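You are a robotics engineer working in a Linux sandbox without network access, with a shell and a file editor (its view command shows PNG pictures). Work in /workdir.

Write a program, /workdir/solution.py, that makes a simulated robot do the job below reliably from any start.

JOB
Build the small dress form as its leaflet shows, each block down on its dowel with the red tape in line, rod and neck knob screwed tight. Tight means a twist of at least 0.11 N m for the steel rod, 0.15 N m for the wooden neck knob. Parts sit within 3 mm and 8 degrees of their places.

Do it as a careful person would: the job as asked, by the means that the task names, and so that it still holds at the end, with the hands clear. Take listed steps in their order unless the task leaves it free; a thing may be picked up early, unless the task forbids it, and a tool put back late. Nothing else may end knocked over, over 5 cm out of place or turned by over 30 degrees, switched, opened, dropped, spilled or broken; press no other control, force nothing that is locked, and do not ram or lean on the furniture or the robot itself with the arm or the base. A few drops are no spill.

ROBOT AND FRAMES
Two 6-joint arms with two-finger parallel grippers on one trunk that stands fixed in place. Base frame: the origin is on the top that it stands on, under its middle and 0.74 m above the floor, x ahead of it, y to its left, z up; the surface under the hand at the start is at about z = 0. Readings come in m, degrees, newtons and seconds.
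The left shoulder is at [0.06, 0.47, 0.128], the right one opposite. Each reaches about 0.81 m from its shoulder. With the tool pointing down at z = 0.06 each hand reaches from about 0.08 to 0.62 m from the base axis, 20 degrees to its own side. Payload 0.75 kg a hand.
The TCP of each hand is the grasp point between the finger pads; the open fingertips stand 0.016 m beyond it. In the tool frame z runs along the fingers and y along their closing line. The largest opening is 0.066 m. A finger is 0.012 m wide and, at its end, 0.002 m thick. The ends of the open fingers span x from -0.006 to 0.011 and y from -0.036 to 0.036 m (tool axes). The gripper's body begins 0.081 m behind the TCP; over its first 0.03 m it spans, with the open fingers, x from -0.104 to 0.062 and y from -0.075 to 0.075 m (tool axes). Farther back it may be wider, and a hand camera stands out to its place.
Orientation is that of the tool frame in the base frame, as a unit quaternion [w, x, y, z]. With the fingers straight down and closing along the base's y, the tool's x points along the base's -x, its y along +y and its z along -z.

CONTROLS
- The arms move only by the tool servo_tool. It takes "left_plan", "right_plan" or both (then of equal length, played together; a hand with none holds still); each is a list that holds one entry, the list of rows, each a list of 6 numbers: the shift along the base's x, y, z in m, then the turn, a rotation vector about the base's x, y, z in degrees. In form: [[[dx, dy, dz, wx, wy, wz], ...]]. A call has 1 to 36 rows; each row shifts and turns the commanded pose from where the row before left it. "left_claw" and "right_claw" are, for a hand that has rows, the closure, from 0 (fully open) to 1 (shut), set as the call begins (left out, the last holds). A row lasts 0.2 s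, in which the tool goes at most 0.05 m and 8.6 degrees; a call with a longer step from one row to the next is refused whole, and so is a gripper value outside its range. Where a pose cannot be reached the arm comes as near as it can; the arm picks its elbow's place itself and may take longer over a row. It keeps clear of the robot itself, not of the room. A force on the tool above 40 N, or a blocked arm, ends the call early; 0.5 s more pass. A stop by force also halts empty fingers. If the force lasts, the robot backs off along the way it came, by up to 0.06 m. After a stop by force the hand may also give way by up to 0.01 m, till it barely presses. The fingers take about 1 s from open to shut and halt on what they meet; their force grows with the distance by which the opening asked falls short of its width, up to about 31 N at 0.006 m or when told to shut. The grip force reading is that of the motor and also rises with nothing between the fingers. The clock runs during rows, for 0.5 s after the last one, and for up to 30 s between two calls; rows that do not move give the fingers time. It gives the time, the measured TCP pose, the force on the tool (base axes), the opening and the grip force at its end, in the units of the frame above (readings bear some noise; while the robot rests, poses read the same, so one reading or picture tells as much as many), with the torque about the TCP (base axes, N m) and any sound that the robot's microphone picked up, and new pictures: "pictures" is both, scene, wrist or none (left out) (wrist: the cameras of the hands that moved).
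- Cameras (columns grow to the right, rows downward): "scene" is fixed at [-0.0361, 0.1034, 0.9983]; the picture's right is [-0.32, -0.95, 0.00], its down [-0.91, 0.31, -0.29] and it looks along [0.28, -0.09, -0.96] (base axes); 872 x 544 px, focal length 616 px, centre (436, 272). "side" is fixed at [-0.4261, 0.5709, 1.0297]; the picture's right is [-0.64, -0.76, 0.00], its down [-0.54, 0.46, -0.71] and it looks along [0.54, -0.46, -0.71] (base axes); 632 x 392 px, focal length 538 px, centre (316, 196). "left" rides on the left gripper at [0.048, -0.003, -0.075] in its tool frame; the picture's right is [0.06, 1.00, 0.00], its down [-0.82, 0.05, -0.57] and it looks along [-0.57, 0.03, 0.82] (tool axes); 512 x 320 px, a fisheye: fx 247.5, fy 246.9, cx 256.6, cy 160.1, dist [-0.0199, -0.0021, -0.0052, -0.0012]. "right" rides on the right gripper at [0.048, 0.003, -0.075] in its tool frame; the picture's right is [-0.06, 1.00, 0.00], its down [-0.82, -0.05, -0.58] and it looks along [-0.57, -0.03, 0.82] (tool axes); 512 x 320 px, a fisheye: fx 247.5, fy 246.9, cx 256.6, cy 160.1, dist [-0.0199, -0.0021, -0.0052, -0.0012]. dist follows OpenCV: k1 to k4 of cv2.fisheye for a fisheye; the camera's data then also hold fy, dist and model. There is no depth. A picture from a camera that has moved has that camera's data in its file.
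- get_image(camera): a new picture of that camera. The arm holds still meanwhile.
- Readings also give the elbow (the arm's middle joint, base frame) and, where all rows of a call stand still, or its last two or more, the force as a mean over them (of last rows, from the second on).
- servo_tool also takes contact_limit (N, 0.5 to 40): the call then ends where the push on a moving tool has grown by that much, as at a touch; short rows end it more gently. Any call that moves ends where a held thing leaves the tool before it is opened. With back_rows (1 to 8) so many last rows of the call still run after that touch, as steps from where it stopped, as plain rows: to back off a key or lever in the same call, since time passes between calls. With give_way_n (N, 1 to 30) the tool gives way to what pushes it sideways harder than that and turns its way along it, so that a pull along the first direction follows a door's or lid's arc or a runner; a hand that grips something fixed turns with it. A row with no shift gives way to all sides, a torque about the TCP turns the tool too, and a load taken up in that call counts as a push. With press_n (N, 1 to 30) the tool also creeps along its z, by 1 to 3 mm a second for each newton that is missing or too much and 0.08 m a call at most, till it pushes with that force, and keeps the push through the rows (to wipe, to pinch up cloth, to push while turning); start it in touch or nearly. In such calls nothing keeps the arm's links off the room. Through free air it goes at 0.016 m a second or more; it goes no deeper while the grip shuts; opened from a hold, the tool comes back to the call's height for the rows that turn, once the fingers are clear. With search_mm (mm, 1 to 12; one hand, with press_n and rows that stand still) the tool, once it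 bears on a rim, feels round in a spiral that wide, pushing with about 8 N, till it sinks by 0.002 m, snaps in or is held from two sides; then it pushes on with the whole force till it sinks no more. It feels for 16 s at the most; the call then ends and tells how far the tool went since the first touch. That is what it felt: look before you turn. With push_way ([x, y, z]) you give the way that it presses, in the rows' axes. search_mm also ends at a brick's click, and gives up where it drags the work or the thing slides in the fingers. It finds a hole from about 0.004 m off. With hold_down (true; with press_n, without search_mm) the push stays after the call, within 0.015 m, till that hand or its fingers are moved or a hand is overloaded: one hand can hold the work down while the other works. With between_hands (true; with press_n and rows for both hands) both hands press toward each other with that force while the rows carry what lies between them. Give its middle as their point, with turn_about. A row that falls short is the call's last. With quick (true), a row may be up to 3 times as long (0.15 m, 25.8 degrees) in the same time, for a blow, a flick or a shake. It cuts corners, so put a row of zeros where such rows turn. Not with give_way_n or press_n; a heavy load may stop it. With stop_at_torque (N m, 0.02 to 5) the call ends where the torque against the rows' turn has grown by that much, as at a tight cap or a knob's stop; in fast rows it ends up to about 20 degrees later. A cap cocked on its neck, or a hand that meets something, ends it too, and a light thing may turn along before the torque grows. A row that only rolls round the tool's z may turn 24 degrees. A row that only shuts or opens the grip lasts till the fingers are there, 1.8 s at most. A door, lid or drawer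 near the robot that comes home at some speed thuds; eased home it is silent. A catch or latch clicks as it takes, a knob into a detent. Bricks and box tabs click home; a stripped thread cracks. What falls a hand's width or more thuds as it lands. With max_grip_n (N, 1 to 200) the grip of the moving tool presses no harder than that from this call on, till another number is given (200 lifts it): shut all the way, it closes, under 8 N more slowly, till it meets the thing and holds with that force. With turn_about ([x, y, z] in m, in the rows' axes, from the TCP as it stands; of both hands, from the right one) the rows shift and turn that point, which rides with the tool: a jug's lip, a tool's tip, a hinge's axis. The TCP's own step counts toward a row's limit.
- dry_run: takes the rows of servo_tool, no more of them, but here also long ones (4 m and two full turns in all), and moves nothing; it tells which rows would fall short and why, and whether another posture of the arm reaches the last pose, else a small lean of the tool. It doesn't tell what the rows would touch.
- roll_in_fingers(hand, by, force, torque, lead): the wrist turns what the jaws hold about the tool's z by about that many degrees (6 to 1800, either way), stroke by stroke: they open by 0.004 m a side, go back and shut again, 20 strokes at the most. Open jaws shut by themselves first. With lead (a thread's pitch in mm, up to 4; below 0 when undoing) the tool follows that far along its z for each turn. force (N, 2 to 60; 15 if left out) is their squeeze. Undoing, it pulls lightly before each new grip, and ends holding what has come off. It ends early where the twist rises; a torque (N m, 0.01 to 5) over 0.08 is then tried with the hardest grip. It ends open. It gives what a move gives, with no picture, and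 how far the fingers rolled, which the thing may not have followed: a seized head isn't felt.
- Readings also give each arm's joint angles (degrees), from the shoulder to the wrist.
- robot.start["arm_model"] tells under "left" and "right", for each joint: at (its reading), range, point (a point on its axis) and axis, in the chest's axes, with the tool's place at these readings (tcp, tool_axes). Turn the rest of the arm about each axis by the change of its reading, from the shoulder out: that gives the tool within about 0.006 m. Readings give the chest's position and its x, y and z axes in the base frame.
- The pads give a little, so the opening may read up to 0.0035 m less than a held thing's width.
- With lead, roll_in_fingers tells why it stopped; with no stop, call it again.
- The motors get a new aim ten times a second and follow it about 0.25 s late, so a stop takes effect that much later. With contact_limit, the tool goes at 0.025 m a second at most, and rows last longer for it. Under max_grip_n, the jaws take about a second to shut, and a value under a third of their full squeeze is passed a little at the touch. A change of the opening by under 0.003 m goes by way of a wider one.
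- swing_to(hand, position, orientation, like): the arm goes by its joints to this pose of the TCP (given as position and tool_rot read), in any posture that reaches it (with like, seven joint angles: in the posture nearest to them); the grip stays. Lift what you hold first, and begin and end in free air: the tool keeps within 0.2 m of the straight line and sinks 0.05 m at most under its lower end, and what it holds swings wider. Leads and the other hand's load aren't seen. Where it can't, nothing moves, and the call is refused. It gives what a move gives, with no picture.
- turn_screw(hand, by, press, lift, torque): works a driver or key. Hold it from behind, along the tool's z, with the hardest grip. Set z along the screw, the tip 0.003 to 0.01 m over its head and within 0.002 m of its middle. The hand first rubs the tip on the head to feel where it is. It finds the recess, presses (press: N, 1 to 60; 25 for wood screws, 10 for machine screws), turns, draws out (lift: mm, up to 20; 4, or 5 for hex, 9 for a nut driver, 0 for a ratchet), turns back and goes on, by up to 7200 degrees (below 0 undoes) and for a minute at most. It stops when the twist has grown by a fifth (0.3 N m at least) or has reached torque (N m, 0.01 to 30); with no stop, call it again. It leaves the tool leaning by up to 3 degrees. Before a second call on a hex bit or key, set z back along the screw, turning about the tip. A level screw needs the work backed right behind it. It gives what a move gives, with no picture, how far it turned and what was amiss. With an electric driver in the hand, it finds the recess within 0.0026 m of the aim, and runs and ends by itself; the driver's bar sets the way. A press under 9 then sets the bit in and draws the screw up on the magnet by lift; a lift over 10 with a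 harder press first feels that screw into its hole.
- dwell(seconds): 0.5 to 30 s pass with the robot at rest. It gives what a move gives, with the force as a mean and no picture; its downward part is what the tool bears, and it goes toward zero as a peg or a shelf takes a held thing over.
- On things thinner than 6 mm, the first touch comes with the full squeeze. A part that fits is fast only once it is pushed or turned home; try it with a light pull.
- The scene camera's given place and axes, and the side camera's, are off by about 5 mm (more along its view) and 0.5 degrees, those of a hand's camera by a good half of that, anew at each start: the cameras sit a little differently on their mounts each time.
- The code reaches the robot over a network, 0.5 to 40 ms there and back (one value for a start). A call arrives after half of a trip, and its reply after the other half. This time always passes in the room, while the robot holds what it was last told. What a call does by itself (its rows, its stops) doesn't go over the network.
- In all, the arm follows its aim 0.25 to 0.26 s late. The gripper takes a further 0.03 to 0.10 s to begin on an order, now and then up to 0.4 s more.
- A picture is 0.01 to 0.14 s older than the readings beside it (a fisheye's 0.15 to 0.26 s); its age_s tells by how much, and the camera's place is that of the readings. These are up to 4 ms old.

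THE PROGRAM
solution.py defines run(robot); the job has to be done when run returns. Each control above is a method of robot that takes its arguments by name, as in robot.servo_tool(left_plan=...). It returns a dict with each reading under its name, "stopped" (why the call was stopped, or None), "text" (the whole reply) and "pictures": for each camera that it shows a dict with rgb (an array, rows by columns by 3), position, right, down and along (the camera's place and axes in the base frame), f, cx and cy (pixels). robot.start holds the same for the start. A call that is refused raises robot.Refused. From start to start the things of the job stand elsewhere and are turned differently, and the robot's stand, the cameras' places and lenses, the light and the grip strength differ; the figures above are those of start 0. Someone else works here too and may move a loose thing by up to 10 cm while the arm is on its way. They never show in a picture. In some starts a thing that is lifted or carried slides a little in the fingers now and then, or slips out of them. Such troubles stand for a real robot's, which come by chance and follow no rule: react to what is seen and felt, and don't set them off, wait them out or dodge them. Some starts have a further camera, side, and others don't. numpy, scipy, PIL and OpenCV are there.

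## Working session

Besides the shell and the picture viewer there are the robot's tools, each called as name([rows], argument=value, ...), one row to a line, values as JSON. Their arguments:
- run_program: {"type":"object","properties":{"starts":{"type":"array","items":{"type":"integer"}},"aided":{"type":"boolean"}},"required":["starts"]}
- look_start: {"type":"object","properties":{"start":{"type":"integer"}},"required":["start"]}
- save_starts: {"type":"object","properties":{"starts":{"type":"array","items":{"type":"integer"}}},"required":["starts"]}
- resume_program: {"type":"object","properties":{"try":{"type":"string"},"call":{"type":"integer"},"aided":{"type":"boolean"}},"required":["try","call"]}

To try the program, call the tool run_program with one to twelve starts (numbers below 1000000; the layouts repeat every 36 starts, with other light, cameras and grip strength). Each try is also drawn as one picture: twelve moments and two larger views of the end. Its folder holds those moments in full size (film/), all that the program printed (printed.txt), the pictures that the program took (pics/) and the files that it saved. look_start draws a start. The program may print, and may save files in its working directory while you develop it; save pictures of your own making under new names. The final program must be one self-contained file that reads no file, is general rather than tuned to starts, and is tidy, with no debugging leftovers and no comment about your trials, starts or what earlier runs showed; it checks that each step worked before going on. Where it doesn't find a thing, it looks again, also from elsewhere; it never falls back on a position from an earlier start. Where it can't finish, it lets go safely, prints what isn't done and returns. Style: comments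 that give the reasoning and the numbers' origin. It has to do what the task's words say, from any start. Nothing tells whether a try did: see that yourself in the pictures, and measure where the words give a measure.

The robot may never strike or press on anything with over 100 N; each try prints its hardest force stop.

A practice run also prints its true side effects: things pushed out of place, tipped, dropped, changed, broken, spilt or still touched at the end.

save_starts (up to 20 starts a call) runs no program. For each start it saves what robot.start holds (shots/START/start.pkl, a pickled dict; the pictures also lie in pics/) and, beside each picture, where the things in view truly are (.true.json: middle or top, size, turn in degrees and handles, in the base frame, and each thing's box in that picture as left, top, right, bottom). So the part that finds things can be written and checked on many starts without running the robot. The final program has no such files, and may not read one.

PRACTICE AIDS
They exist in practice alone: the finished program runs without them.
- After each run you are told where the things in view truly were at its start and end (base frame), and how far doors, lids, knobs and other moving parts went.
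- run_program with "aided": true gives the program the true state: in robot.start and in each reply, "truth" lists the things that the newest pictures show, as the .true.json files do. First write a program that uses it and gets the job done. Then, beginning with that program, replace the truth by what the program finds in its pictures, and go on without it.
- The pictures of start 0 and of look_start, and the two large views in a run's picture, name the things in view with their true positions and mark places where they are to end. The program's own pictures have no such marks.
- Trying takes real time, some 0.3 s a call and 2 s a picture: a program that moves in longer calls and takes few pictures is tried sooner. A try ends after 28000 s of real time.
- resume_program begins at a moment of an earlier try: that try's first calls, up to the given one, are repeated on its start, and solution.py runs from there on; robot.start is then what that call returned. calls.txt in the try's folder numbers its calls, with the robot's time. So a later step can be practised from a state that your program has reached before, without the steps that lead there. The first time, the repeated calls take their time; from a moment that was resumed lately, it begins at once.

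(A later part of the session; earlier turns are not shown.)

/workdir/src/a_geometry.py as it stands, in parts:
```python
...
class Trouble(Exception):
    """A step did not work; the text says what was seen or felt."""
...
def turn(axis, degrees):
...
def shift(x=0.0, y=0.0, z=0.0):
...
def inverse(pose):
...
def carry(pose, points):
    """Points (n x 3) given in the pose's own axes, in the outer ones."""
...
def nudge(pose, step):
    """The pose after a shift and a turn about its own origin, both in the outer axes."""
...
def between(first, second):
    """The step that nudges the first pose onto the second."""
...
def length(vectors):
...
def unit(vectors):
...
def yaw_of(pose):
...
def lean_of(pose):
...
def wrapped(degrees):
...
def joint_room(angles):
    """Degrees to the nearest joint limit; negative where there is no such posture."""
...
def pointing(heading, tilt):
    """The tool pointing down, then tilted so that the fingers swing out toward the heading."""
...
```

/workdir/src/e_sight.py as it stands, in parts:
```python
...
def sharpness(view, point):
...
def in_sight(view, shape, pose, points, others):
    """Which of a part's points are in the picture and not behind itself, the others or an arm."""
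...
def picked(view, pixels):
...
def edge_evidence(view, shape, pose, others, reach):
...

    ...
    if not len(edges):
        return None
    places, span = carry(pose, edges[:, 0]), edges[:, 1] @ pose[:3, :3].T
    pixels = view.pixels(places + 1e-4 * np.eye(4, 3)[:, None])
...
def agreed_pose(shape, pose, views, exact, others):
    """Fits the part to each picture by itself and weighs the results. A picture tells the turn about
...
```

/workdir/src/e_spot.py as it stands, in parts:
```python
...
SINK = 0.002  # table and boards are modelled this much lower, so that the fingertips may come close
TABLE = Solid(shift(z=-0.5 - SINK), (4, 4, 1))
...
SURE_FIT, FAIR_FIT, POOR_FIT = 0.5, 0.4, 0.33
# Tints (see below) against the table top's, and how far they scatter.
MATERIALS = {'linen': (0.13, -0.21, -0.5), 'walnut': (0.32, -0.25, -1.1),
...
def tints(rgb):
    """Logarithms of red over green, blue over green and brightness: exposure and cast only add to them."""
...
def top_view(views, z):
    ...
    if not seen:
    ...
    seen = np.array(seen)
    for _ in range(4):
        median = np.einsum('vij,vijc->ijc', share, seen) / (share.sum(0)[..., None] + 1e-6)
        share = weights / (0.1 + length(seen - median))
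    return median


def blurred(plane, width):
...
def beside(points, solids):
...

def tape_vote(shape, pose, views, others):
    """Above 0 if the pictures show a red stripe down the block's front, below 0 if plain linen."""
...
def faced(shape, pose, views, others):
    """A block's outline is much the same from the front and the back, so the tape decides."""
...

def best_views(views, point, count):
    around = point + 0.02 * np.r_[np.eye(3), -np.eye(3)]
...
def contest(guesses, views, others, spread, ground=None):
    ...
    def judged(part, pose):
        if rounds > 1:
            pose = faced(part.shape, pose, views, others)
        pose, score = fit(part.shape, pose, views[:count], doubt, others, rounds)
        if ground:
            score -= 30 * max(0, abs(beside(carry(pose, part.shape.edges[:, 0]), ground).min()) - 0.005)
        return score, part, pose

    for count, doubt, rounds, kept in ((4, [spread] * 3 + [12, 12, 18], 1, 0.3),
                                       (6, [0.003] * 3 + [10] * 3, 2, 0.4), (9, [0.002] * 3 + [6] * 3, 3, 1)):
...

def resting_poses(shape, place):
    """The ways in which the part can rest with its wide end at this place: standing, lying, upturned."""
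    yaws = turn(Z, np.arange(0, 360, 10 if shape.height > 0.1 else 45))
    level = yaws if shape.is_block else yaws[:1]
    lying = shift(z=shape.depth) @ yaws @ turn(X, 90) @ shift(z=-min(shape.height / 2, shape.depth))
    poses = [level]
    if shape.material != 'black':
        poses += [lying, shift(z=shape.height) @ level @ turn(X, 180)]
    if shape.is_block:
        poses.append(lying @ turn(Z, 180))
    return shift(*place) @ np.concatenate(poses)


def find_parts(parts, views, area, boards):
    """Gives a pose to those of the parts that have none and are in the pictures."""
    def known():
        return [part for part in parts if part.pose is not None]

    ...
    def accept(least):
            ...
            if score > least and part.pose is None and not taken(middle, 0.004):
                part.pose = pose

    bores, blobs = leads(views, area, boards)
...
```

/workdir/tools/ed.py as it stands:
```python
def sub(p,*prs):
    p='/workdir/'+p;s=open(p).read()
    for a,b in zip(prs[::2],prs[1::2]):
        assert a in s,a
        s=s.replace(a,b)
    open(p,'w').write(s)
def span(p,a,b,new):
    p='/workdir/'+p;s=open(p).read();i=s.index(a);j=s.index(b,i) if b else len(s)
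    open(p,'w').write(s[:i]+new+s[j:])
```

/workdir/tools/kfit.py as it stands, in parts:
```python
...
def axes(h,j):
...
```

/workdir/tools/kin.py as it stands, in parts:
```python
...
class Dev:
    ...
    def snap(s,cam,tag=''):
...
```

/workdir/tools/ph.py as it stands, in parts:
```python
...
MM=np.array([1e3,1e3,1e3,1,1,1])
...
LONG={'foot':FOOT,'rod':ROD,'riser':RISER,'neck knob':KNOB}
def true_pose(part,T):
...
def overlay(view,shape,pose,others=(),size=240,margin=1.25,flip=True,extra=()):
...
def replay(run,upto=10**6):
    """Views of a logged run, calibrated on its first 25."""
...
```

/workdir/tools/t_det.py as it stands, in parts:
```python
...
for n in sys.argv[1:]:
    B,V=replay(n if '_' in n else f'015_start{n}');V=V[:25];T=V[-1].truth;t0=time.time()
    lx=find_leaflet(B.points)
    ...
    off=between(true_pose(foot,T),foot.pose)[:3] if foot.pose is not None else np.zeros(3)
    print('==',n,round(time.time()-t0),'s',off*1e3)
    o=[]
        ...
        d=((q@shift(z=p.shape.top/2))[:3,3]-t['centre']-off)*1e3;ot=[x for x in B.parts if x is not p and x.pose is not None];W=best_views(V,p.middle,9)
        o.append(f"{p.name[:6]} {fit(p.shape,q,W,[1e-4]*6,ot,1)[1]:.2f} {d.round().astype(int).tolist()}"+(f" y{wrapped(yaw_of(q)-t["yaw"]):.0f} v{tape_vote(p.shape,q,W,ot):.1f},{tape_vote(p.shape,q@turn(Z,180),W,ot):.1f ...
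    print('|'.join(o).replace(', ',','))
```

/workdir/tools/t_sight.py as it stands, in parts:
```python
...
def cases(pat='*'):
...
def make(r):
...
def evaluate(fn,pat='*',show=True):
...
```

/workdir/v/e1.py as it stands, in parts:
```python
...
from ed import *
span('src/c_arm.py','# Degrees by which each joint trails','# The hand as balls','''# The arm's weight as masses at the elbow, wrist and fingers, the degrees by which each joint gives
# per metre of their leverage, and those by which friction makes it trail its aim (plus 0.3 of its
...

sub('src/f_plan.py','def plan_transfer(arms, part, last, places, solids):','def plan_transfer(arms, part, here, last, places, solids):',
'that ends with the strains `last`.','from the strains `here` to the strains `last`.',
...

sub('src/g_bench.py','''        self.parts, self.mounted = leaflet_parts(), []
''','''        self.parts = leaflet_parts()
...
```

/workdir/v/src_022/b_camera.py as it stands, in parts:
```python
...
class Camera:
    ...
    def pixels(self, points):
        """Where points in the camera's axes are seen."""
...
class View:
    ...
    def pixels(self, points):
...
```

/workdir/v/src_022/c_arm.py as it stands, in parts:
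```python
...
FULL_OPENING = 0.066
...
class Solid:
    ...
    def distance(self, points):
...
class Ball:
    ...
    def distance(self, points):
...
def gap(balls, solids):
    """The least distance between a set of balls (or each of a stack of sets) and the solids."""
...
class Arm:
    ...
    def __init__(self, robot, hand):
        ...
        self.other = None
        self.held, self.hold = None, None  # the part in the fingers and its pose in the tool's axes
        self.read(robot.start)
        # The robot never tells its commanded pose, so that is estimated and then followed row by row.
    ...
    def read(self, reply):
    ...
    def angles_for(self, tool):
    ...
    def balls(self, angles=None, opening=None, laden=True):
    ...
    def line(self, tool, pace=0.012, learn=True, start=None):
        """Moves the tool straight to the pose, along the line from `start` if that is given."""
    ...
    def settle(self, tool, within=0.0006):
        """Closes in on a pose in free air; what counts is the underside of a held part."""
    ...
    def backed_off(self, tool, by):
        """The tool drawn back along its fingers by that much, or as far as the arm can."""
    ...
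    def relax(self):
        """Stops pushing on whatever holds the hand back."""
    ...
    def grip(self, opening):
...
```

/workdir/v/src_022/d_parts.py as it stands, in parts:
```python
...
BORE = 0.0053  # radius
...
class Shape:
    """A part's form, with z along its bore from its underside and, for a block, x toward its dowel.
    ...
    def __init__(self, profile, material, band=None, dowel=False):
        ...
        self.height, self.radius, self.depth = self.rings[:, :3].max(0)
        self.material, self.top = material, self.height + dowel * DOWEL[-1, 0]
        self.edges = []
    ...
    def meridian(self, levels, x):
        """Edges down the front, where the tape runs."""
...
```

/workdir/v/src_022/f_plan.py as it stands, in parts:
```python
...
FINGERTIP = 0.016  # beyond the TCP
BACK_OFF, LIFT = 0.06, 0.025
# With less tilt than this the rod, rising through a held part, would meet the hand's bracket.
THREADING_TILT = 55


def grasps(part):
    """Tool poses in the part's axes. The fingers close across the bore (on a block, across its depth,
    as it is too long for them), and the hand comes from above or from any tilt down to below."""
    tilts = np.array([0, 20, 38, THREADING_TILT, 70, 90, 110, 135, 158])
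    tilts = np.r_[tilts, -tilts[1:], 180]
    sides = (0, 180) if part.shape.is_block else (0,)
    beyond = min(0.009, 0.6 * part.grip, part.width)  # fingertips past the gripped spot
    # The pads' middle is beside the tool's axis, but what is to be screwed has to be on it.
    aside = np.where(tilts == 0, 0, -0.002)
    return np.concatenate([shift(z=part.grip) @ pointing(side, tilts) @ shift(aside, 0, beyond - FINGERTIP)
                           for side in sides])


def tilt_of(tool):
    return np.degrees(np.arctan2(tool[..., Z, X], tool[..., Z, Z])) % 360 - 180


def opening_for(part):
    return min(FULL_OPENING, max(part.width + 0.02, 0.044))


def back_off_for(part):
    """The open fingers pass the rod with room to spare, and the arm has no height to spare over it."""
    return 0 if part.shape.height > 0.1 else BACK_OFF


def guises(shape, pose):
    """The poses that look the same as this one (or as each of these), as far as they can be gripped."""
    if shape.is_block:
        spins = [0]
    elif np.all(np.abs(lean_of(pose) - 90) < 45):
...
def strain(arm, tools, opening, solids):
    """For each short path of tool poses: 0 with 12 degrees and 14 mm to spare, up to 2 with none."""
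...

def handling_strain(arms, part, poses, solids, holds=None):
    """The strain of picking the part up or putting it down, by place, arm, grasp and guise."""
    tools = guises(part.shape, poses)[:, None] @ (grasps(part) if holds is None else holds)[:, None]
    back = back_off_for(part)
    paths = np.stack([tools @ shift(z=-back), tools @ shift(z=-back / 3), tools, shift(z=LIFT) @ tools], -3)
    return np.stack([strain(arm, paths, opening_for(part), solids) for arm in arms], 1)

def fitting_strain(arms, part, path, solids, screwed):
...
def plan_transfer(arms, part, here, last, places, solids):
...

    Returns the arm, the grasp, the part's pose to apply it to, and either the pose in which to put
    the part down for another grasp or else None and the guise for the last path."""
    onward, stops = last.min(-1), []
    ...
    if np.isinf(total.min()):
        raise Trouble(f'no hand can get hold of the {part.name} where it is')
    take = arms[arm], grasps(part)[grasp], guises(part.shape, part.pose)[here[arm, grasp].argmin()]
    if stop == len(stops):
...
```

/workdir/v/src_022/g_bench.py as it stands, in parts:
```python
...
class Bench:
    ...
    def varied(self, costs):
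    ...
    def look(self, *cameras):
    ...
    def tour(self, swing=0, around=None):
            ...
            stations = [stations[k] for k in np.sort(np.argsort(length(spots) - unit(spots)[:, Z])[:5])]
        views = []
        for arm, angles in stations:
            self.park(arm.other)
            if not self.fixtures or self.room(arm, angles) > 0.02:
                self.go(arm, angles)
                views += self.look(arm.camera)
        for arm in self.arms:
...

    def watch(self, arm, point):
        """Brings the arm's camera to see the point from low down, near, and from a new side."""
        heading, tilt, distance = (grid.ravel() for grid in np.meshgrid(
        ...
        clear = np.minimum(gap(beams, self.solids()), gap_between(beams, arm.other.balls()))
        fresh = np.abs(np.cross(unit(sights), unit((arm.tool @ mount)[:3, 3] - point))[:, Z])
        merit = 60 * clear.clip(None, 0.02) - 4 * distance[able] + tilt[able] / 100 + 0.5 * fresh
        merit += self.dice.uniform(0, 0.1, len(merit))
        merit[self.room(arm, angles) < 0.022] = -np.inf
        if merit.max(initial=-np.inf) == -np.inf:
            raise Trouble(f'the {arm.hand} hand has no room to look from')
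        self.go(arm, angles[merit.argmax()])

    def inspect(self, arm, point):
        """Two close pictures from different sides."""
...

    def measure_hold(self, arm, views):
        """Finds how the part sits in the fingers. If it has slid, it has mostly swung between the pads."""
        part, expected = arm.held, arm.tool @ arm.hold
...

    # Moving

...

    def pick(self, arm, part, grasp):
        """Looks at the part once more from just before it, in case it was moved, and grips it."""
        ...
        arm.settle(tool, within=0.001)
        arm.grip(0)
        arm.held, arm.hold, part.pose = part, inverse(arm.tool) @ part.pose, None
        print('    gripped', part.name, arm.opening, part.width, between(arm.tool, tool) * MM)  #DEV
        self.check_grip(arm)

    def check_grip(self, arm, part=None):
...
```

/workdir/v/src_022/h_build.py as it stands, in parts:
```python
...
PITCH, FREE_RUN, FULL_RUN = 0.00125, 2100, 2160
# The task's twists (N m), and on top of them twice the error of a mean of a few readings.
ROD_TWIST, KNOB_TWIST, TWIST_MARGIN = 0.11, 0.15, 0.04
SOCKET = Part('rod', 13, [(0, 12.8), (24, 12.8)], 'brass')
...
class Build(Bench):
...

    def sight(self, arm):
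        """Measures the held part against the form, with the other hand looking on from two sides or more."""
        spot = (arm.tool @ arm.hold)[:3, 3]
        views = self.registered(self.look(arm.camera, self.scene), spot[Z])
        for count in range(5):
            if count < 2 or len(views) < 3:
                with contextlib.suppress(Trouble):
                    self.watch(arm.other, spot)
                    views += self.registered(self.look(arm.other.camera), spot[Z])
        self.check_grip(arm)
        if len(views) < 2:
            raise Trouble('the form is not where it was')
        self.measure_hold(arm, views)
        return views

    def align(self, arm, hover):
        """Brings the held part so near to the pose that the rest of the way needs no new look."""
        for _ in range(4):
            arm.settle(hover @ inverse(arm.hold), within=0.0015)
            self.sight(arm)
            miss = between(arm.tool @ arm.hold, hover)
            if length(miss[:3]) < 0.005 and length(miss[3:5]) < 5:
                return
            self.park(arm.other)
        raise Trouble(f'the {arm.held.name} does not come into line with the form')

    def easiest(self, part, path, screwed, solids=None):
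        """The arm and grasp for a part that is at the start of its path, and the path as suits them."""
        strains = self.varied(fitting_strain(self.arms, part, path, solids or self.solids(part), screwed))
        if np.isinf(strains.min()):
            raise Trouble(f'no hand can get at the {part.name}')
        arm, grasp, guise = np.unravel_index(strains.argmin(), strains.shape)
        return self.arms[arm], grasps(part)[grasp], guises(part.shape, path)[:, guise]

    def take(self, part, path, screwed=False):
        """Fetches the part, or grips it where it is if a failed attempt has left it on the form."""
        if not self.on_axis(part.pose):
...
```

```bash
cd /workdir/tools; cat > t_x.py <<'E'
from t_sight import *
rows=[];D={}
for run in ['022_start36','022_start37','022_start44','022_start45','022_start47','022_start50','015_start6','015_start28']:
    B,V=replay(run,90);V=V[:25];T=V[-1].truth;foot=B.parts[0]
    foot.pose=fit(foot.shape,true_pose(foot,T),best_views(V,true_pose(foot,T)[:3,3],9),[.005]*3+[0]*3)[0];off=between(true_pose(foot,T),foot.pose)[:3]
    for p in B.parts[1:]:
        t=T[LONG.get(p.name,p.name)];q=shift(*(off+t['centre']))@turn(Z,t['yaw'])@shift(z=-p.shape.top/2);W=best_views(V,q[:3,3],9)
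        p.pose=fit(p.shape,q,W,[.002]*3+[2+t['tilt']]*2+[2])[0]
    o=run
    for p in B.parts[2:]:
        ot=B.known(p);W=best_views(V,p.middle,9);m=shift(z=p.shape.height/2)
        tw=[p.pose@m@t@inverse(m) for t in([np.eye(4),turn(Z,180),turn(X,180),turn(Y,180)] if p.shape.is_block else [np.eye(4),turn(X,180)])]
        o+=f' | {p.name[:6]} '+' '.join(f'{100*fit(p.shape,q,W,[.002]*3+[4]*3,ot,3)[1]:.0f}' for q in tw)
        if p.shape.is_block:
          for side in(0,1):
            pose=tw[side];shape=p.shape
            lines = np.array([shape.meridian(np.linspace(0, 0.85 * shape.height, 6), x) for x in np.arange(-7, 8) / 1000])
            for v in W:
                c=(unit(carry(inverse(pose), v.eye[None]) - lines[7,:,0]) * lines[7,:,2]).sum(1);s=in_sight(v,shape,pose,lines[7,:,0],ot)&(c>0)
                red = tints(picked(v, v.pixels(carry(pose, lines[:, :, 0]))))[..., 0]
                rows+=[(side,a,b,sharpness(v,p.middle)) for a,b in zip(c[s],(red.max(0)-np.median(red,0))[s])]
    print(o)
R=np.array(rows);np.set_printoptions(precision=2)
for lo,hi in((0,.15),(.15,.3),(.3,.5),(.5,1)):
    for side in(0,1):
        r=R[(R[:,0]==side)&(R[:,1]>lo)&(R[:,1]<=hi)];print(lo,hi,side,len(r),np.percentile(r[:,2],[5,25,50,75,95]))
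E
python3 t_x.py
```

```text
022_start36 | riser 55 40 | hip bl 58 56 59 56 | high h 76 73 40 44 | waist  50 47 54 54 | bust b 52 45 34 33 | should 57 58 21 21 | neck p 63 63 | neck k 50 50
022_start37 | riser 56 43 | hip bl 59 58 62 57 | high h 69 59 33 36 | waist  53 49 56 55 | bust b 57 49 40 42 | should 61 59 24 23 | neck p 74 74 | neck k 61 62
022_start44 | riser 59 41 | hip bl 56 53 57 54 | high h 66 56 34 35 | waist  51 48 55 55 | bust b 58 50 38 39 | should 64 56 31 36 | neck p 65 65 | neck k 62 68
022_start45 | riser 57 42 | hip bl 59 57 60 58 | high h 70 66 35 37 | waist  63 60 67 64 | bust b 58 52 37 37 | should 61 58 26 26 | neck p 67 67 | neck k 66 69
022_start47 | riser 68 47 | hip bl 55 53 55 52 | high h 65 57 35 35 | waist  58 55 61 59 | bust b 62 53 35 40 | should 66 63 24 26 | neck p 69 69 | neck k 59 65
022_start50 | riser 67 46 | hip bl 54 51 53 51 | high h 68 61 39 39 | waist  55 50 54 55 | bust b 53 49 38 35 | should 59 55 18 19 | neck p 66 66 | neck k 58 67
015_start6 | riser 59 39 | hip bl 57 53 54 55 | high h 59 57 31 33 | waist  57 53 59 59 | bust b 50 44 34 32 | should 63 55 25 25 | neck p 65 65 | neck k 59 67
015_start28 | riser 60 40 | hip bl 58 57 59 57 | high h 66 61 34 33 | waist  58 52 56 58 | bust b 59 53 39 40 | should 59 55 21 20 | neck p 39 39 | neck k 56 36
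0 0.15 0 236 [0.01 0.01 0.03 0.06 0.16]
0 0.15 1 203 [0.   0.01 0.01 0.03 0.06]
0.15 0.3 0 309 [0.01 0.02 0.04 0.13 0.52]
0.15 0.3 1 118 [0.01 0.01 0.02 0.02 0.05]
0.3 0.5 0 275 [0.02 0.05 0.12 0.29 0.74]
0.3 0.5 1 123 [0.   0.01 0.01 0.02 0.04]
0.5 1 0 217 [0.04 0.13 0.22 0.41 0.87]
0.5 1 1 212 [0.   0.01 0.01 0.01 0.02]
```

```bash
cd /workdir/tools; python3 - <<'E'
from ed import *
span('src/e_spot.py','def tape_vote','def best_views','''def tape_vote(shape, pose, view, others):
    """Above 0 if the picture shows a red stripe down the block's front, below 0 if it squarely shows
    plain linen, whose redness varies by less than 0.05."""
    lines = np.array([shape.meridian(np.linspace(0, 0.85 * shape.height, 6), x) for x in np.arange(-7, 8) / 1000])
    middles, normals = lines[7, :, 0], lines[7, :, 2]
    facing = (unit(carry(inverse(pose), view.eye[None]) - middles) * normals).sum(1)
    red = tints(picked(view, view.pixels(carry(pose, lines[:, :, 0]))))[..., 0]
    votes = np.clip(red.max(0) - np.median(red, 0) - 0.05, -0.03 * (facing > 0.45), 0.1)
    return votes @ ((facing > 0.15) & in_sight(view, shape, pose, middles, others))


def likeliest(shape, poses, groups, others):
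    """Of poses that look much alike, the one that best fits the groups of views and shows its tape.

    Returns its number and, as fitted to the last group, the pose and its score."""
    fits = [[fit(shape, pose, views, [0.002] * 3 + [4] * 3, others, 3) for views in groups] for pose in poses]
    merits = [sum(score - UPTURNED * (lean_of(pose) > 135) + 0.3 * sum(tape_vote(shape, pose, v, others) for v in views)
                  for (pose, score), views in zip(found, groups)) for found in fits]
    return np.argmax(merits), *fits[np.argmax(merits)][-1]


''')
sub('src/e_spot.py','''        if rounds > 1:
            pose = faced(part.shape, pose, views, others)
''','','''# Tints (see below)''','''UPTURNED = 0.08  # the lead it takes to believe that a part is upside down, which is rare
# Tints (see below)''','''        return score, part, pose

''','''        return score - UPTURNED * (lean_of(pose) > 135), part, pose

''','''        poses += [lying, shift(z=shape.height) @ level @ turn(X, 180)]
''','''        poses.append(lying)
    if shape.rings[-1, 1] > BORE:
        poses.append(shift(z=shape.height) @ level @ turn(X, 180))
''','''                part.pose = pose
''','''                if part.shape.is_block:  # its outline is much the same from the front and the back
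                    pose = likeliest(part.shape, pose @ turn(Z, [0, 180]), [best_views(views, middle, 12)], known())[1]
                part.pose = pose
''')
E
python3 - <<'E'
s=open('/workdir/tools/t_det.py').read()
i=s.index('        o.append(f"{p.name[:6]}')
s=s[:i]+'''        y=wrapped(yaw_of(q)-t['yaw'])*p.shape.is_block;sc=fit(p.shape,q,W,[1e-4]*6,ot,1)[1]
        if sc<.48 or abs(y)>4 or abs(lean_of(q)-t['tilt'])>13 or length(d)>9: o.append(f"{p.name[:6]} {sc:.2f} {d.round().astype(int).tolist()} y{y:.0f} t{lean_of(q):.0f}/{t['tilt']}")
    print('|'.join(o).replace(', ',','))
'''
open('/workdir/tools/t_det.py','w').write(s.replace("off*1e3)","off*1e3,end=' ')").replace("f'015_start{n}')","f'015_start{n}',90)"))
E
(timeout 550 python3 t_det.py 022_start{36,37,39,44,45,46,47,50} > ../v/o1.txt & timeout 550 python3 t_det.py $(ls ../runs | grep "^015\|^020") ; wait; cat ../v/o1.txt)
```

```text
== 015_start26 14 s [-4.4 -1.  -2.6] 
== 015_start28 20 s [ 1.   0.3 -2.4] 
== 015_start29 23 s [ 7.8  2.1 -0.2] neck k 0.44 [2,0,4] y0 t103/121
== 015_start35 14 s [ 2.5  0.4 -1.2] 
== 015_start4 17 s [-4.   0.3 -1.3] 
== 015_start5 14 s [ 0.2  1.1 -1.1] 
== 015_start6 30 s [ 0.6 -1.7  0. ] 
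== 015_start8 27 s [-8.6  0.9 -0.2] 
== 020_start0 55 s [-0.6  3.   0.1] 
== 020_start1 26 s [-3.4 -1.3 -1.8] 
== 020_start3 35 s [-4.4 -2.1  0.1] 
== 020_start8 27 s [-8.7  0.9 -0.2] 
== 020_start9 20 s [ 0.2  0.  -0.1] 
== 022_start36 44 s [-0.5  3.  -0.3] 
== 022_start37 14 s [-3.6 -1.  -2. ] 
== 022_start39 14 s [-4.4 -2.   0.3] 
== 022_start44 25 s [-9.1  0.7 -0. ] 
== 022_start45 13 s [-0.  -0.1 -0.2] 
== 022_start46 17 s [-0.6 -3.4 -3.1] 
== 022_start47 24 s [-0.4 -1.4 -0.4] 
== 022_start50 46 s [ 0.4  1.1 -1.6] 
```

```bash
cd /workdir/tools; python3 - <<'E'
from ed import *
span('src/e_spot.py','def resting_poses','def find_parts','''def resting_poses(shape, place):
    """The ways in which the part can rest with its wide end at this place: standing, lying, upturned."""
    yaws = turn(Z, np.arange(0, 360, 10 if shape.is_long else 45))
    level = yaws if shape.is_block else yaws[:1]
    lying, tipped = (shift(z=shape.depth) @ yaws @ turn(X, lean) @ shift(z=-min(shape.height / 2, shape.depth))
                     for lean in (90, 120))
    poses = [level] if shape.material == 'black' else [level, lying]
    if shape.rings[-1, 1] > BORE:
        poses.append(shift(z=shape.height) @ level @ turn(X, 180))
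    elif shape.material == 'walnut':  # the knob also rests on its rim and its head
        poses.append(shift(z=-0.005) @ tipped)
    if shape.is_block:
        poses.append(lying @ turn(Z, 180))
    return shift(*place) @ np.concatenate(poses)


''')
sub('src/d_parts.py','''        self.material, self.top =''','''        self.is_long = self.height > 0.1
        self.material, self.top =''')
# ---- plan
span('src/f_plan.py','def grasps','def tilt_of','''def grasps(part):
    """Tool poses in the part's axes. The fingers close across the bore (on a block, across its depth,
    as it is too long for them), and the hand comes from above or from any tilt down to below."""
    tilts = np.array([0, 20, 38, THREADING_TILT, 70, 90, 110, 135, 158])
    tilts = np.r_[tilts, -tilts[1:], 180]
    sides = (0, 180) if part.shape.is_block else (0,)
    heights = np.where(part.shape.is_long & (np.abs(tilts) > 45), ROD_BALANCE, part.grip)
    # The fingertips go past the gripped spot, but stay off the table whether the part stands or lies.
    beyond = np.minimum(min(0.009, 0.6 * part.grip), part.width * np.where(tilts == 0, 1, 0.55))
    # The pads' middle is beside the tool's axis, but what is to be screwed has to be on it.
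    aside = np.where(tilts == 0, 0, -0.002)
    return np.concatenate([shift(z=heights) @ pointing(side, tilts) @ shift(aside, 0, beyond - FINGERTIP)
                           for side in sides])


def makeshift_grasps(part, dice, count=4000):
    """Random grasps, also askew and shallow ones, and if the part lies, from end to end as well.

    Returns them and the width of the part in each."""
    shape = part.shape
    endwise = dice.random(count) < 0.5 * (abs(lean_of(part.pose) - 90) < 30 and shape.material == 'linen')
    height = ROD_BALANCE if shape.is_long else part.grip
    spins = 180 * dice.integers(2, size=count) + dice.uniform(-1, 1, count) * (10 if shape.is_block else 90)
    tools = (shift(z=np.where(endwise, shape.height / 2, height)) @ turn(Z, spins) @ turn(X, 90 * endwise)
             @ turn(Y, dice.uniform(0, 360, count)) @ turn(X, dice.uniform(-12, 12, count)))
    beyond = dice.uniform(0.002, 0.008, count) - endwise * (BORE + 0.008)  # short of the bore
    return tools @ shift(-0.002, 0, beyond - FINGERTIP), np.where(endwise, shape.height, part.width)


''')
sub('src/f_plan.py','THREADING_TILT = 55\n','THREADING_TILT = 55\nROD_BALANCE = 0.092  # the height of its centre of mass, the only place to hold it by when it is not upright\n',
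'''def back_off_for(part):
    """The open fingers pass the rod with room to spare, and the arm has no height to spare over it."""
    return 0 if part.shape.height > 0.1 else BACK_OFF
''','''def back_off_for(tool):
    """The open fingers pass the rod with room to spare, and the arm has no height to spare over it."""
    return np.where((tool[..., Z, 3] > 0.2) & (lean_of(tool) > 135), 0, BACK_OFF)
''','''def handling_strain(arms, part, poses, solids, holds=None):
    """The strain of picking the part up or putting it down, by place, arm, grasp and guise."""
    tools = guises(part.shape, poses)[:, None] @ (grasps(part) if holds is None else holds)[:, None]
    back = back_off_for(part)
    paths = np.stack([tools @ shift(z=-back), tools @ shift(z=-back / 3), tools, shift(z=LIFT) @ tools], -3)
''','''def in_and_up(tools):
    back = back_off_for(tools)
    return np.stack([tools @ shift(z=-back), tools @ shift(z=-back / 3), tools, shift(z=LIFT) @ tools], -3)


def handling_strain(arms, part, poses, solids, holds=None):
    """The strain of picking the part up or putting it down, by place, arm, grasp and guise."""
    paths = in_and_up(guises(part.shape, poses)[:, None] @ (grasps(part) if holds is None else holds)[:, None])
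''','''    Returns the arm, the grasp, the part's pose to apply it to, and either the pose in which to put
    the part down for another grasp or else None and the guise for the last path."""''','''    Returns the arm, the grasp, the part's pose to apply it to, and either the pose in which to put
    the part down for another grasp or else None and the guise for the last path. With no chain, None."""''',
'''        raise Trouble(f'no hand can get hold of the {part.name} where it is')
''','''        return None
''')
# ---- bench
sub('src/g_bench.py','''    def watch(self, arm, point):
        """Brings the arm's camera to see the point from low down, near, and from a new side."""''','''    def watch(self, arm, point, earlier):
        """A picture of the point from low down, near, and from another side than the earlier views."""''',
'''        fresh = np.abs(np.cross(unit(sights), unit((arm.tool @ mount)[:3, 3] - point))[:, Z])
        merit = 60 * clear.clip(None, 0.02) - 4 * distance[able] + tilt[able] / 100 + 0.5 * fresh
        merit += self.dice.uniform(0, 0.1, len(merit))
''','''        merit = 60 * clear.clip(None, 0.02) - 4 * distance[able] + tilt[able] / 100 + self.dice.uniform(0, 0.1, len(clear))
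        if earlier:
            merit += 0.8 * np.min([np.abs(np.cross(unit(sights), unit(view.eye - point))[:, Z]) for view in earlier], 0)
''','''        self.go(arm, angles[merit.argmax()])
''','''        self.go(arm, angles[merit.argmax()])
        return self.look(arm.camera)
''','''        views = []
        for _ in range(2):
            self.watch(arm, point)
            views += self.look(arm.camera)
        return views
''','''        views = self.watch(arm, point, [])
        return views + self.watch(arm, point, views)
''','''        """Finds how the part sits in the fingers. If it has slid, it has mostly swung between the pads."""''',
'''        """Finds from the hand's own view how the part sits in the fingers. If it has slid, it has mostly
        swung between the pads. Where the view does not show it, the hold stays as it was.
        """''')
span('src/g_bench.py','    def measure_hold','    # Moving','''    def measure_hold(self, arm, view):
        """Finds from the hand's own view how the part sits in the fingers, if that shows it. Where it
        has slid, it has mostly swung between the pads."""
        part, expected = arm.held, arm.tool @ arm.hold
        fits = [fit(part.shape, pose, [view], [0.003] * 3 + [4] * 3, self.known(part))
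                for pose in arm.tool @ turn(Y, [0, -10, 10, -22, 22, -38, 38]) @ arm.hold]
        pose, score = max(fits, key=lambda found: found[1] - 0.003 * length(between(expected, found[0])[3:]))
        print('      own', part.name, round(score, 2), between(expected, pose) * MM)  #DEV
        if score > FAIR_FIT:
            arm.hold = inverse(arm.tool) @ pose

''')
span('src/g_bench.py','    def pick(',None,'''    def pick(self, arm, part, grasp, width=None, opening=None):
        """Looks at the part once more from just before it, in case it was moved, and grips it."""
        tool = part.pose @ grasp
        arm.grip(opening or opening_for(part))
        self.move(arm, arm.backed_off(tool, back_off_for(tool)))
        self.review(part, self.look(arm.camera, self.scene))
        if length(between(tool, part.pose @ grasp) / ([0.01] * 3 + [15] * 3)) > 1:
            raise Trouble(f'the {part.name} is not quite where it was expected')
        tool = part.pose @ grasp
        before = arm.backed_off(tool, 0.6 * back_off_for(tool))
        arm.line(before)
        arm.line(tool, start=before)
        arm.settle(tool, within=0.001)
        arm.grip(0)
        arm.held, arm.hold, arm.width, part.pose = part, inverse(arm.tool) @ part.pose, width or part.width, None
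        print('    gripped', part.name, arm.opening, part.width, between(arm.tool, tool) * MM)  #DEV
        self.check_grip(arm)

    def check_grip(self, arm):
        """The opening reads up to 3.5 mm low, and the pads may bear on a wider place than planned."""
        if not -0.005 < arm.opening - arm.width < 0.011:
            raise Trouble(f'the fingers are {arm.opening * 1000:.0f} mm apart instead of {arm.width * 1000:.0f} mm')

    def fits_through(self, arm, poses):
        """Whether the arm, with the hold that it has, can take the part through these poses."""
        angles = arm.angles_for(poses @ inverse(arm.hold))
        return joint_room(angles).min() > -3 and gap(arm.balls(angles, laden=False), self.solids(arm.held)).min() > -0.001

    def steer(self, arm, pose, pace=0.012, start=None):
        """Takes the held part straight to the pose, touching or not; returns how far above it ends."""
        arm.line(pose @ inverse(arm.hold), pace, False, None if start is None else start @ inverse(arm.hold))
        self.check_grip(arm)
        print('      steer', between(pose, arm.tool @ arm.hold) * MM, arm.force)  #DEV
        return (arm.tool @ arm.hold)[Z, 3] - pose[Z, 3]

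    def let_go(self, arm):
        """Opens the fingers and draws them back, as far as the arm can."""
        part = arm.held
        arm.relax()
        part.pose, arm.held = arm.tool @ arm.hold, None
        arm.grip(opening_for(part))
        arm.line(arm.backed_off(arm.tool, back_off_for(arm.tool)))

    def put_down(self, arm, pose):
        part, planned = arm.held, arm.hold
        self.move(arm, shift(z=LIFT) @ pose @ inverse(arm.hold))
        self.check_grip(arm)
        self.measure_hold(arm, *self.look(arm.camera))
        if not self.fits_through(arm, pose[None]):
            arm.hold = planned
        arm.settle(shift(z=0.01) @ pose @ inverse(arm.hold), within=0.002)
        self.steer(arm, shift(z=-0.003) @ pose, pace=0.005)
        self.let_go(arm)
        part.pose = shift(*part.pose[:2, 3] - pose[:2, 3]) @ pose
        self.refit(part, self.look(arm.camera, self.scene), doubt=(0.005, 0.005, 0.002))

    def put_aside(self, arm):
        """Puts the held part in a roomy place, as nearly upright as the hand can: if it still leans by
        less than some 40 degrees, it tips onto its underside by itself."""
        part, places = arm.held, self.places(arm.held)
        fingers = inverse(arm.hold)[:3, Z]
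        for lean in range(0, 181, 10):
            leaning = nudge(np.eye(4), np.r_[0, 0, 0, lean * unit(np.cross(fingers, (0, 0, -1)))])
            leaning[:3, 3] = -leaning[:3, Z] * part.grip
            leaning[Z, 3] -= carry(leaning, part.shape.edges[:, 0])[:, Z].min()
            poses = (places[:, None] @ turn(Z, np.arange(0, 360, 20)) @ leaning).reshape(-1, 4, 4)
            strains = self.varied(strain(arm, in_and_up(poses @ inverse(arm.hold)), opening_for(part), self.solids()))
            if np.isfinite(strains).any():
                print('    aside', part.name, lean, poses[strains.argmin()][:3, 3] * 1e3)  #DEV
                return self.put_down(arm, poses[strains.argmin()])
        raise Trouble(f'there is no place to put the {part.name}')

    def afloat(self, part):
        """The part's pose, raised if an error of the calibration has it sunk in the table or a board."""
        lowest = beside(carry(part.pose, part.shape.edges[:, 0]), [TABLE] + self.boards).min()
        return shift(z=np.clip(SINK - lowest, 0, 0.006)) @ part.pose

    def dislodge(self, part):
        """Moves a part that none of the regular grasps suits, by any grasp; if there is none, moves
        the nearest loose part that can be had out of its way."""
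        for loose in sorted(self.known(*self.mounted), key=lambda other: length(other.middle - part.middle)):
            holds, widths = makeshift_grasps(loose, self.dice)
            opening = min(widths.max() + 0.014, FULL_OPENING)
            paths = in_and_up(self.afloat(loose) @ holds)
            strains = np.array([strain(arm, paths, opening, self.solids(loose)) for arm in self.arms])
            # The more the fingers point to the part's underside, the better the hand can stand it up.
            strains += holds[:, Z, Z]
            if np.isfinite(strains).any() and length(loose.middle - part.middle) < 0.15:
                arm, best = np.unravel_index(strains.argmin(), strains.shape)
                print('  dislodge', loose.name, arm, strains.min().round(2), widths[best], lean_of(loose.pose).round())  #DEV
                self.pick(self.arms[arm], loose, holds[best], widths[best], opening)
                self.lift(self.arms[arm])
                return self.put_aside(self.arms[arm])
        raise Trouble(f'no hand can get hold of the {part.name} where it is')

    def lift(self, arm):
        arm.line(shift(z=LIFT) @ arm.tool)
        self.check_grip(arm)

    def fetch(self, part, path, screwed=False):
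        """Gets the part into a hand that can take it along the path, if need be by putting it down
        and gripping it anew. Returns the arm and the path, turned as suits that arm if it is round."""
        for _ in range(7):
            self.find(part)
            solids = self.solids(part)
            here = self.varied(handling_strain(self.arms, part, self.afloat(part)[None], solids)[0])
            last = self.varied(fitting_strain(self.arms, part, path, solids, screwed))
            plan = plan_transfer(self.arms, part, here, last, self.places(part), solids)
            if plan is None:
                self.dislodge(part)
                continue
            arm, grasp, part.pose, stop, guise = plan
            print('  fetch', part.name, arm.hand, tilt_of(grasp).round(), part.pose[:3, 3] * 1e3, lean_of(part.pose).round(), None if stop is None else (stop[:3, 3] * 1e3, lean_of(stop).round()))  #DEV
            self.pick(arm, part, grasp)
            self.lift(arm)
            if stop is None:
                return arm, guises(part.shape, path)[:, guise]
            self.put_down(arm, stop)
        raise Trouble(f'the {part.name} could not be brought into a grasp that suits')
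''')
sub('src/c_arm.py','''        self.held, self.hold = None, None  # the part in the fingers and its pose in the tool's axes
''','''        self.held = self.hold = self.width = None  # the part in the fingers, its pose in the tool's axes, its width
''')
# ---- build
sub('src/h_build.py','''# The task's twists (N m), and on top of them twice the error of a mean of a few readings.
ROD_TWIST, KNOB_TWIST, TWIST_MARGIN = 0.11, 0.15, 0.04''','''# The task's twists (N m), and on top of them three times the error of a mean of a few readings.
ROD_TWIST, KNOB_TWIST, TWIST_MARGIN = 0.11, 0.15, 0.07''','''            arm.grip(0)
            self.check_grip(arm, part)
            yield
            self.check_grip(arm, part)
''','''            arm.width = part.width
            arm.grip(0)
            self.check_grip(arm)
            yield
            self.check_grip(arm)
''')
span('src/h_build.py','    def sight(','    def align','''    def sight(self, arm):
        """Measures the held part against the form, with the other hand looking on from two sides or more.

        Returns the views, and those of them that are registered."""
        part, spot = arm.held, (arm.tool @ arm.hold)[:3, 3]
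        views = self.look(arm.camera, self.scene)
        self.measure_hold(arm, views[0])
        exact = self.registered(views, spot[Z])
        for count in range(5):
            if count < 2 or len(exact) < 3:
                with contextlib.suppress(Trouble):
                    views += self.watch(arm.other, spot, views[2:])
                    exact += self.registered(views[-1:], spot[Z])
        self.check_grip(arm)
        if len(exact) < 2:
            raise Trouble('the form is not where it was')
        pose, count = agreed_pose(part.shape, arm.tool @ arm.hold, views, exact, self.known(part))
        print('      hold', part.name, count, between(arm.tool @ arm.hold, pose) * MM, self.versus(part, pose))  #DEV
        self.snap(part, pose, views)  #DEV
        if count < 2:
            raise Trouble(f'the {part.name} does not sit in the fingers as it should')
        arm.hold = inverse(arm.tool) @ pose
        return views, exact

    def check_way_round(self, arm, views):
        """Close views from the side tell a block's front from its back and its top from its underside
        more surely than those from above did."""
        part = arm.held
        middle = shift(z=part.shape.height / 2)
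        twins = middle @ np.array([np.eye(4), turn(Z, 180), turn(X, 180), turn(Y, 180)]) @ inverse(middle)
        which = likeliest(part.shape, arm.tool @ arm.hold @ twins, [[view] for view in views], self.known())[0]
        if which:
            arm.hold = arm.hold @ twins[which]
            raise Trouble(f'the {part.name} is the wrong way round in the fingers')

''')
sub('src/h_build.py','''        for _ in range(4):
            arm.settle(hover @ inverse(arm.hold), within=0.0015)
            self.sight(arm)
''','''        for _ in range(4):
            arm.settle(hover @ inverse(arm.hold), within=0.0015)
            views, _ = self.sight(arm)
            if arm.held.shape.is_block:
                self.check_way_round(arm, views)
''')
E
cat > t_s4.py <<'E'
from t_sight import *
def new(B,arm,V):
    part=arm.held;B.measure_hold(arm,V[0]);ex=B.registered(V,(arm.tool@arm.hold)[2,3])
    pose,c=agreed_pose(part.shape,arm.tool@arm.hold,V,ex,B.known(part));arm.hold=inverse(arm.tool)@pose
    if c<2: raise Trouble('few')
    if part.shape.is_block and pose[2,3]>.29:
        m=shift(z=part.shape.height/2);tw=m@np.array([np.eye(4), turn(Z, 180), turn(X, 180), turn(Y, 180)])@inverse(m);sh=part.shape
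        f=[[fit(sh,p,[v],[.002]*3+[4]*3,B.known(),3) for v in V] for p in pose@tw]
        e=np.array([np.mean([s for _,s in x]) for x in f]);t=np.array([np.mean([.3*tape_vote(sh,p,v,B.known()) for (p,_),v in zip(x,V)]) for x in f])
        print(part.name[:6],(100*(e[0]-e[1:])).round().astype(int),(100*(t[0]-t[1:])).round().astype(int),file=sys.stderr,end=' | ')
    return c
evaluate(new)
E
python3 t_s4.py 2>&1 | sed 's/  */ /g; s/\[ /[/g'
```

```text
hip bl [6 5 3] [1 1 0] | hip bl [5 2 -1] [1 1 0] | high h [9 20 24] [1 1 1] | high h [5 29 24] [1 1 0] | waist [2 14 14] [2 2 1] | bust b [6 24 22] [4 4 1] | should [-16 22 22] [-1 -1 0] | hip bl [5 2 0] [2 2 1] | high h [5 31 27] [1 1 0] | waist [4 16 17] [1 0 1] | bust b [13 31 27] [2 2 1] | should [14 36 38] [2 0 1] | hip bl [3 1 -2] [1 1 1] | high h [6 33 30] [1 0 0] | high h [8 30 28] [2 1 0] | waist [8 20 19] [2 2 0] | bust b [11 29 28] [2 1 -1] | should [16 43 45] [3 2 0] | should [15 48 45] [2 2 0] | hip bl [3 -2 -3] [3 3 1] | hip bl [3 -2 -2] [3 3 1] | high h [1 23 25] [4 4 1] | high h [3 23 23] [3 3 0] | waist [4 12 14] [2 2 0] | bust b [8 28 26] [2 2 -1] | should [9 37 40] [3 3 2] | hip bl [4 1 -3] [4 3 2] | hip bl [1 2 -1] [5 5 2] | hip bl [5 2 -1] [4 3 0] | hip bl [2 3 -2] [4 4 1] | hip bl [4 5 3] [5 4 1] | hip bl [6 2 -1] [2 1 0] | high h [8 35 35] [4 4 2] | waist [6 15 16] [1 1 0] | bust b [9 26 21] [2 1 1] | bust b [10 31 28] [2 2 0] | should [3 29 37] [2 2 0] | should [11 43 43] [1 2 0] | should [10 42 40] [2 2 2] | hip bl [-1 -6 -10] [0 1 0] | high h [2 22 23] [1 1 1] | waist [4 12 12] [0 0 0] | bust b [11 25 25] [0 1 -1] | bust b [10 24 26] [1 1 -2] | bust b [9 28 26] [1 1 0] | should [11 35 36] [2 1 2] | hip bl [4 1 -2] [1 1 0] | hip bl [4 -1 -4] [1 1 -1] | high h [7 29 28] [1 0 0] | high h [6 25 23] [2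 1 1] | waist [5 16 13] [0 0 0] | waist [7 20 17] [1 1 0] | bust b [9 28 26] [0 1 0] | bust b [9 21 24] [0 1 0] | bust b [10 22 27] [0 1 0] | bust b [11 27 26] [0 1 0] | bust b [11 33 29] [3 1 0] | should [17 45 41] [4 4 3] | 36 639 bust blo low [2.4 -0.9 -0.4 -1.4 -0. ] 4
36 651 bust blo low [2.3 -0.5 1.1 -0.3 -0.2] 3
37 141 rod low [1.2 -2.7 1. -0. 0.1] 3
37 430 high hip low [-0.6 -0.4 -3.6 -3.9 0.7] 4
37 668 neck kno low [1.1 -2.1 -1. -0. -0.1] 3
44 107 rod low [-2.6 -1.7 0.1 -0. -0.1] 4
44 118 rod low [-2.8 -2.4 0.7 -0. 0.5] 4
44 134 rod low [-2.8 -2.2 0.4 -0. 1. ] 4
45 107 rod low [0.3 -4.3 0.3 -0. 1.4] 4
45 123 rod low [-0.6 -2.3 -0.5 -0. 0.3] 4
45 388 hip bloc low [-0.3 -0.6 -0.8 5.2 0.6] 4
45 713 neck kno low [-0.9 -2.1 -1.1 -0. 0.8] 3
46 122 rod low [3.4 0.4 -0.5 -0. -0.4] 4
46 441 hip bloc top [2.2 -1.1 2.1 0.8 0.2] 3
46 459 hip bloc top [2.6 -1.4 0.7 0.3 0.2] 3
46 500 hip bloc top [2.1 -1.9 -1.4 0.4 0.7] 2
46 751 shoulder low [1.7 1.6 0.4 1. -0.4] 4
47 126 rod low [-1.6 -2.4 0.3 -0. 0.1] 4
47 143 rod low [-1.5 -2.1 0.6 -0. -0.4] 4
top 79 rms [0.94, 0.82, 1.77, 0.76, 0.64] xy>2.3: 3
low 81 rms [1.12, 1.15, 1.44, 1.28, 0.81] xy>2.3: 14
fail 0 85s
```

```bash
cd /workdir/tools; cat > t_s5.py <<'E'
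from t_sight import *
names=sys.argv[1:]
D={}
for n,r in cases():
    B,arm,V=make(r);part=arm.held
    if part.name.split()[0] not in names or (arm.tool@arm.hold)[2,3]<.29 or (n=='36' and part.name[0]=='s'): continue
    with contextlib.redirect_stdout(io.StringIO()):
        B.measure_hold(arm,V[0]);pose,c=agreed_pose(part.shape,arm.tool@arm.hold,V,[],[])
    for v in V[:1]+V[2:4]:
        p,s=fit(part.shape,pose,[v],[.003]*3+[2]*3)
        if s>.45: D.setdefault(part.name,(part.shape,[]))[1].append((v,p))
bands={'hip block':20,'waist block':15,'bust block':26}
for name,(sh,L) in D.items():
    L=L[::max(1,len(L)//22)]
    R=(sh.rings*1000).round(1);band=bands.get(name);dw=sh.top>sh.height
    def ev(R,b,keep=False):
        s=Shape(R,'linen',band=b,dowel=dw);F=[fit(s,p,[v],[.0004]*3+[.7]*3,(),2) for v,p in L]
        if keep: L[:]=[(v,f[0]) for (v,_),f in zip(L,F)]
        return np.mean([f[1] for f in F])
    best=ev(R,band,True);print(name,len(L),round(best,3),flush=True)
    for d in(.6,.4):
        for i in range(len(R)):
            for j in(1,2,3):
                for sg in(d,-d):
                    Q=R.copy();Q[i,j]+=sg;e=ev(Q,band)
                    if e>best+.001: best,R=e,Q;break
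        if band:
            for sg in(d,d,d,-d,-d,-d):
                e=ev(R,band+sg)
                if e>best+.001: best,band=e,band+sg
        best=ev(R,band,True)
    print(round(best,3),band,R.round(1).tolist(),flush=True)
    if name=='hip block': cv2.imwrite('/workdir/v/a.png',np.vstack([np.hstack([overlay(v,sh,p,size=300) for v,p in L[k:k+4]]) for k in(0,6,12)]))
E
(timeout 570 python3 t_s5.py hip waist > ../v/o1.txt & timeout 570 python3 t_s5.py high bust shoulder; wait; cat ../v/o1.txt)
```

```text
high hip block 33 0.687
0.695 None [[0.0, 43.8, 27.1, 1.0], [11.0, 42.3, 25.8, 0.6], [22.0, 38.8, 24.2, 0.7], [32.0, 34.6, 22.5, 0.2]]
bust block 42 0.625
0.699 27.0 [[0.0, 33.6, 22.3, 0.0], [11.0, 35.5, 24.8, -1.0], [22.0, 39.4, 27.5, -2.9], [34.0, 40.7, 27.9, -2.8], [45.0, 41.5, 25.4, -0.7]]
shoulder block 27 0.729
0.737 None [[0.0, 41.5, 25.4, -1.1], [8.0, 43.7, 23.5, 0.0], [16.0, 46.1, 20.7, 0.6], [24.0, 42.2, 18.6, 0.6], [32.0, 30.7, 16.4, 0.5], [38.0, 15.2, 14.7, 0.0]]
hip block 23 0.577
0.721 21.800000000000004 [[0.0, 44.4, 26.3, 0.5], [10.0, 45.0, 27.8, 1.2], [20.0, 46.7, 28.2, 1.3], [30.0, 45.1, 27.6, 1.0], [38.0, 44.4, 27.1, 1.0]]
waist block 24 0.714
0.726 15 [[0.0, 34.0, 22.5, 0.2], [9.0, 31.8, 21.0, 0.0], [17.0, 30.9, 21.1, 0.0], [26.0, 31.8, 21.4, -0.2], [35.0, 33.4, 22.1, -0.2]]
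```

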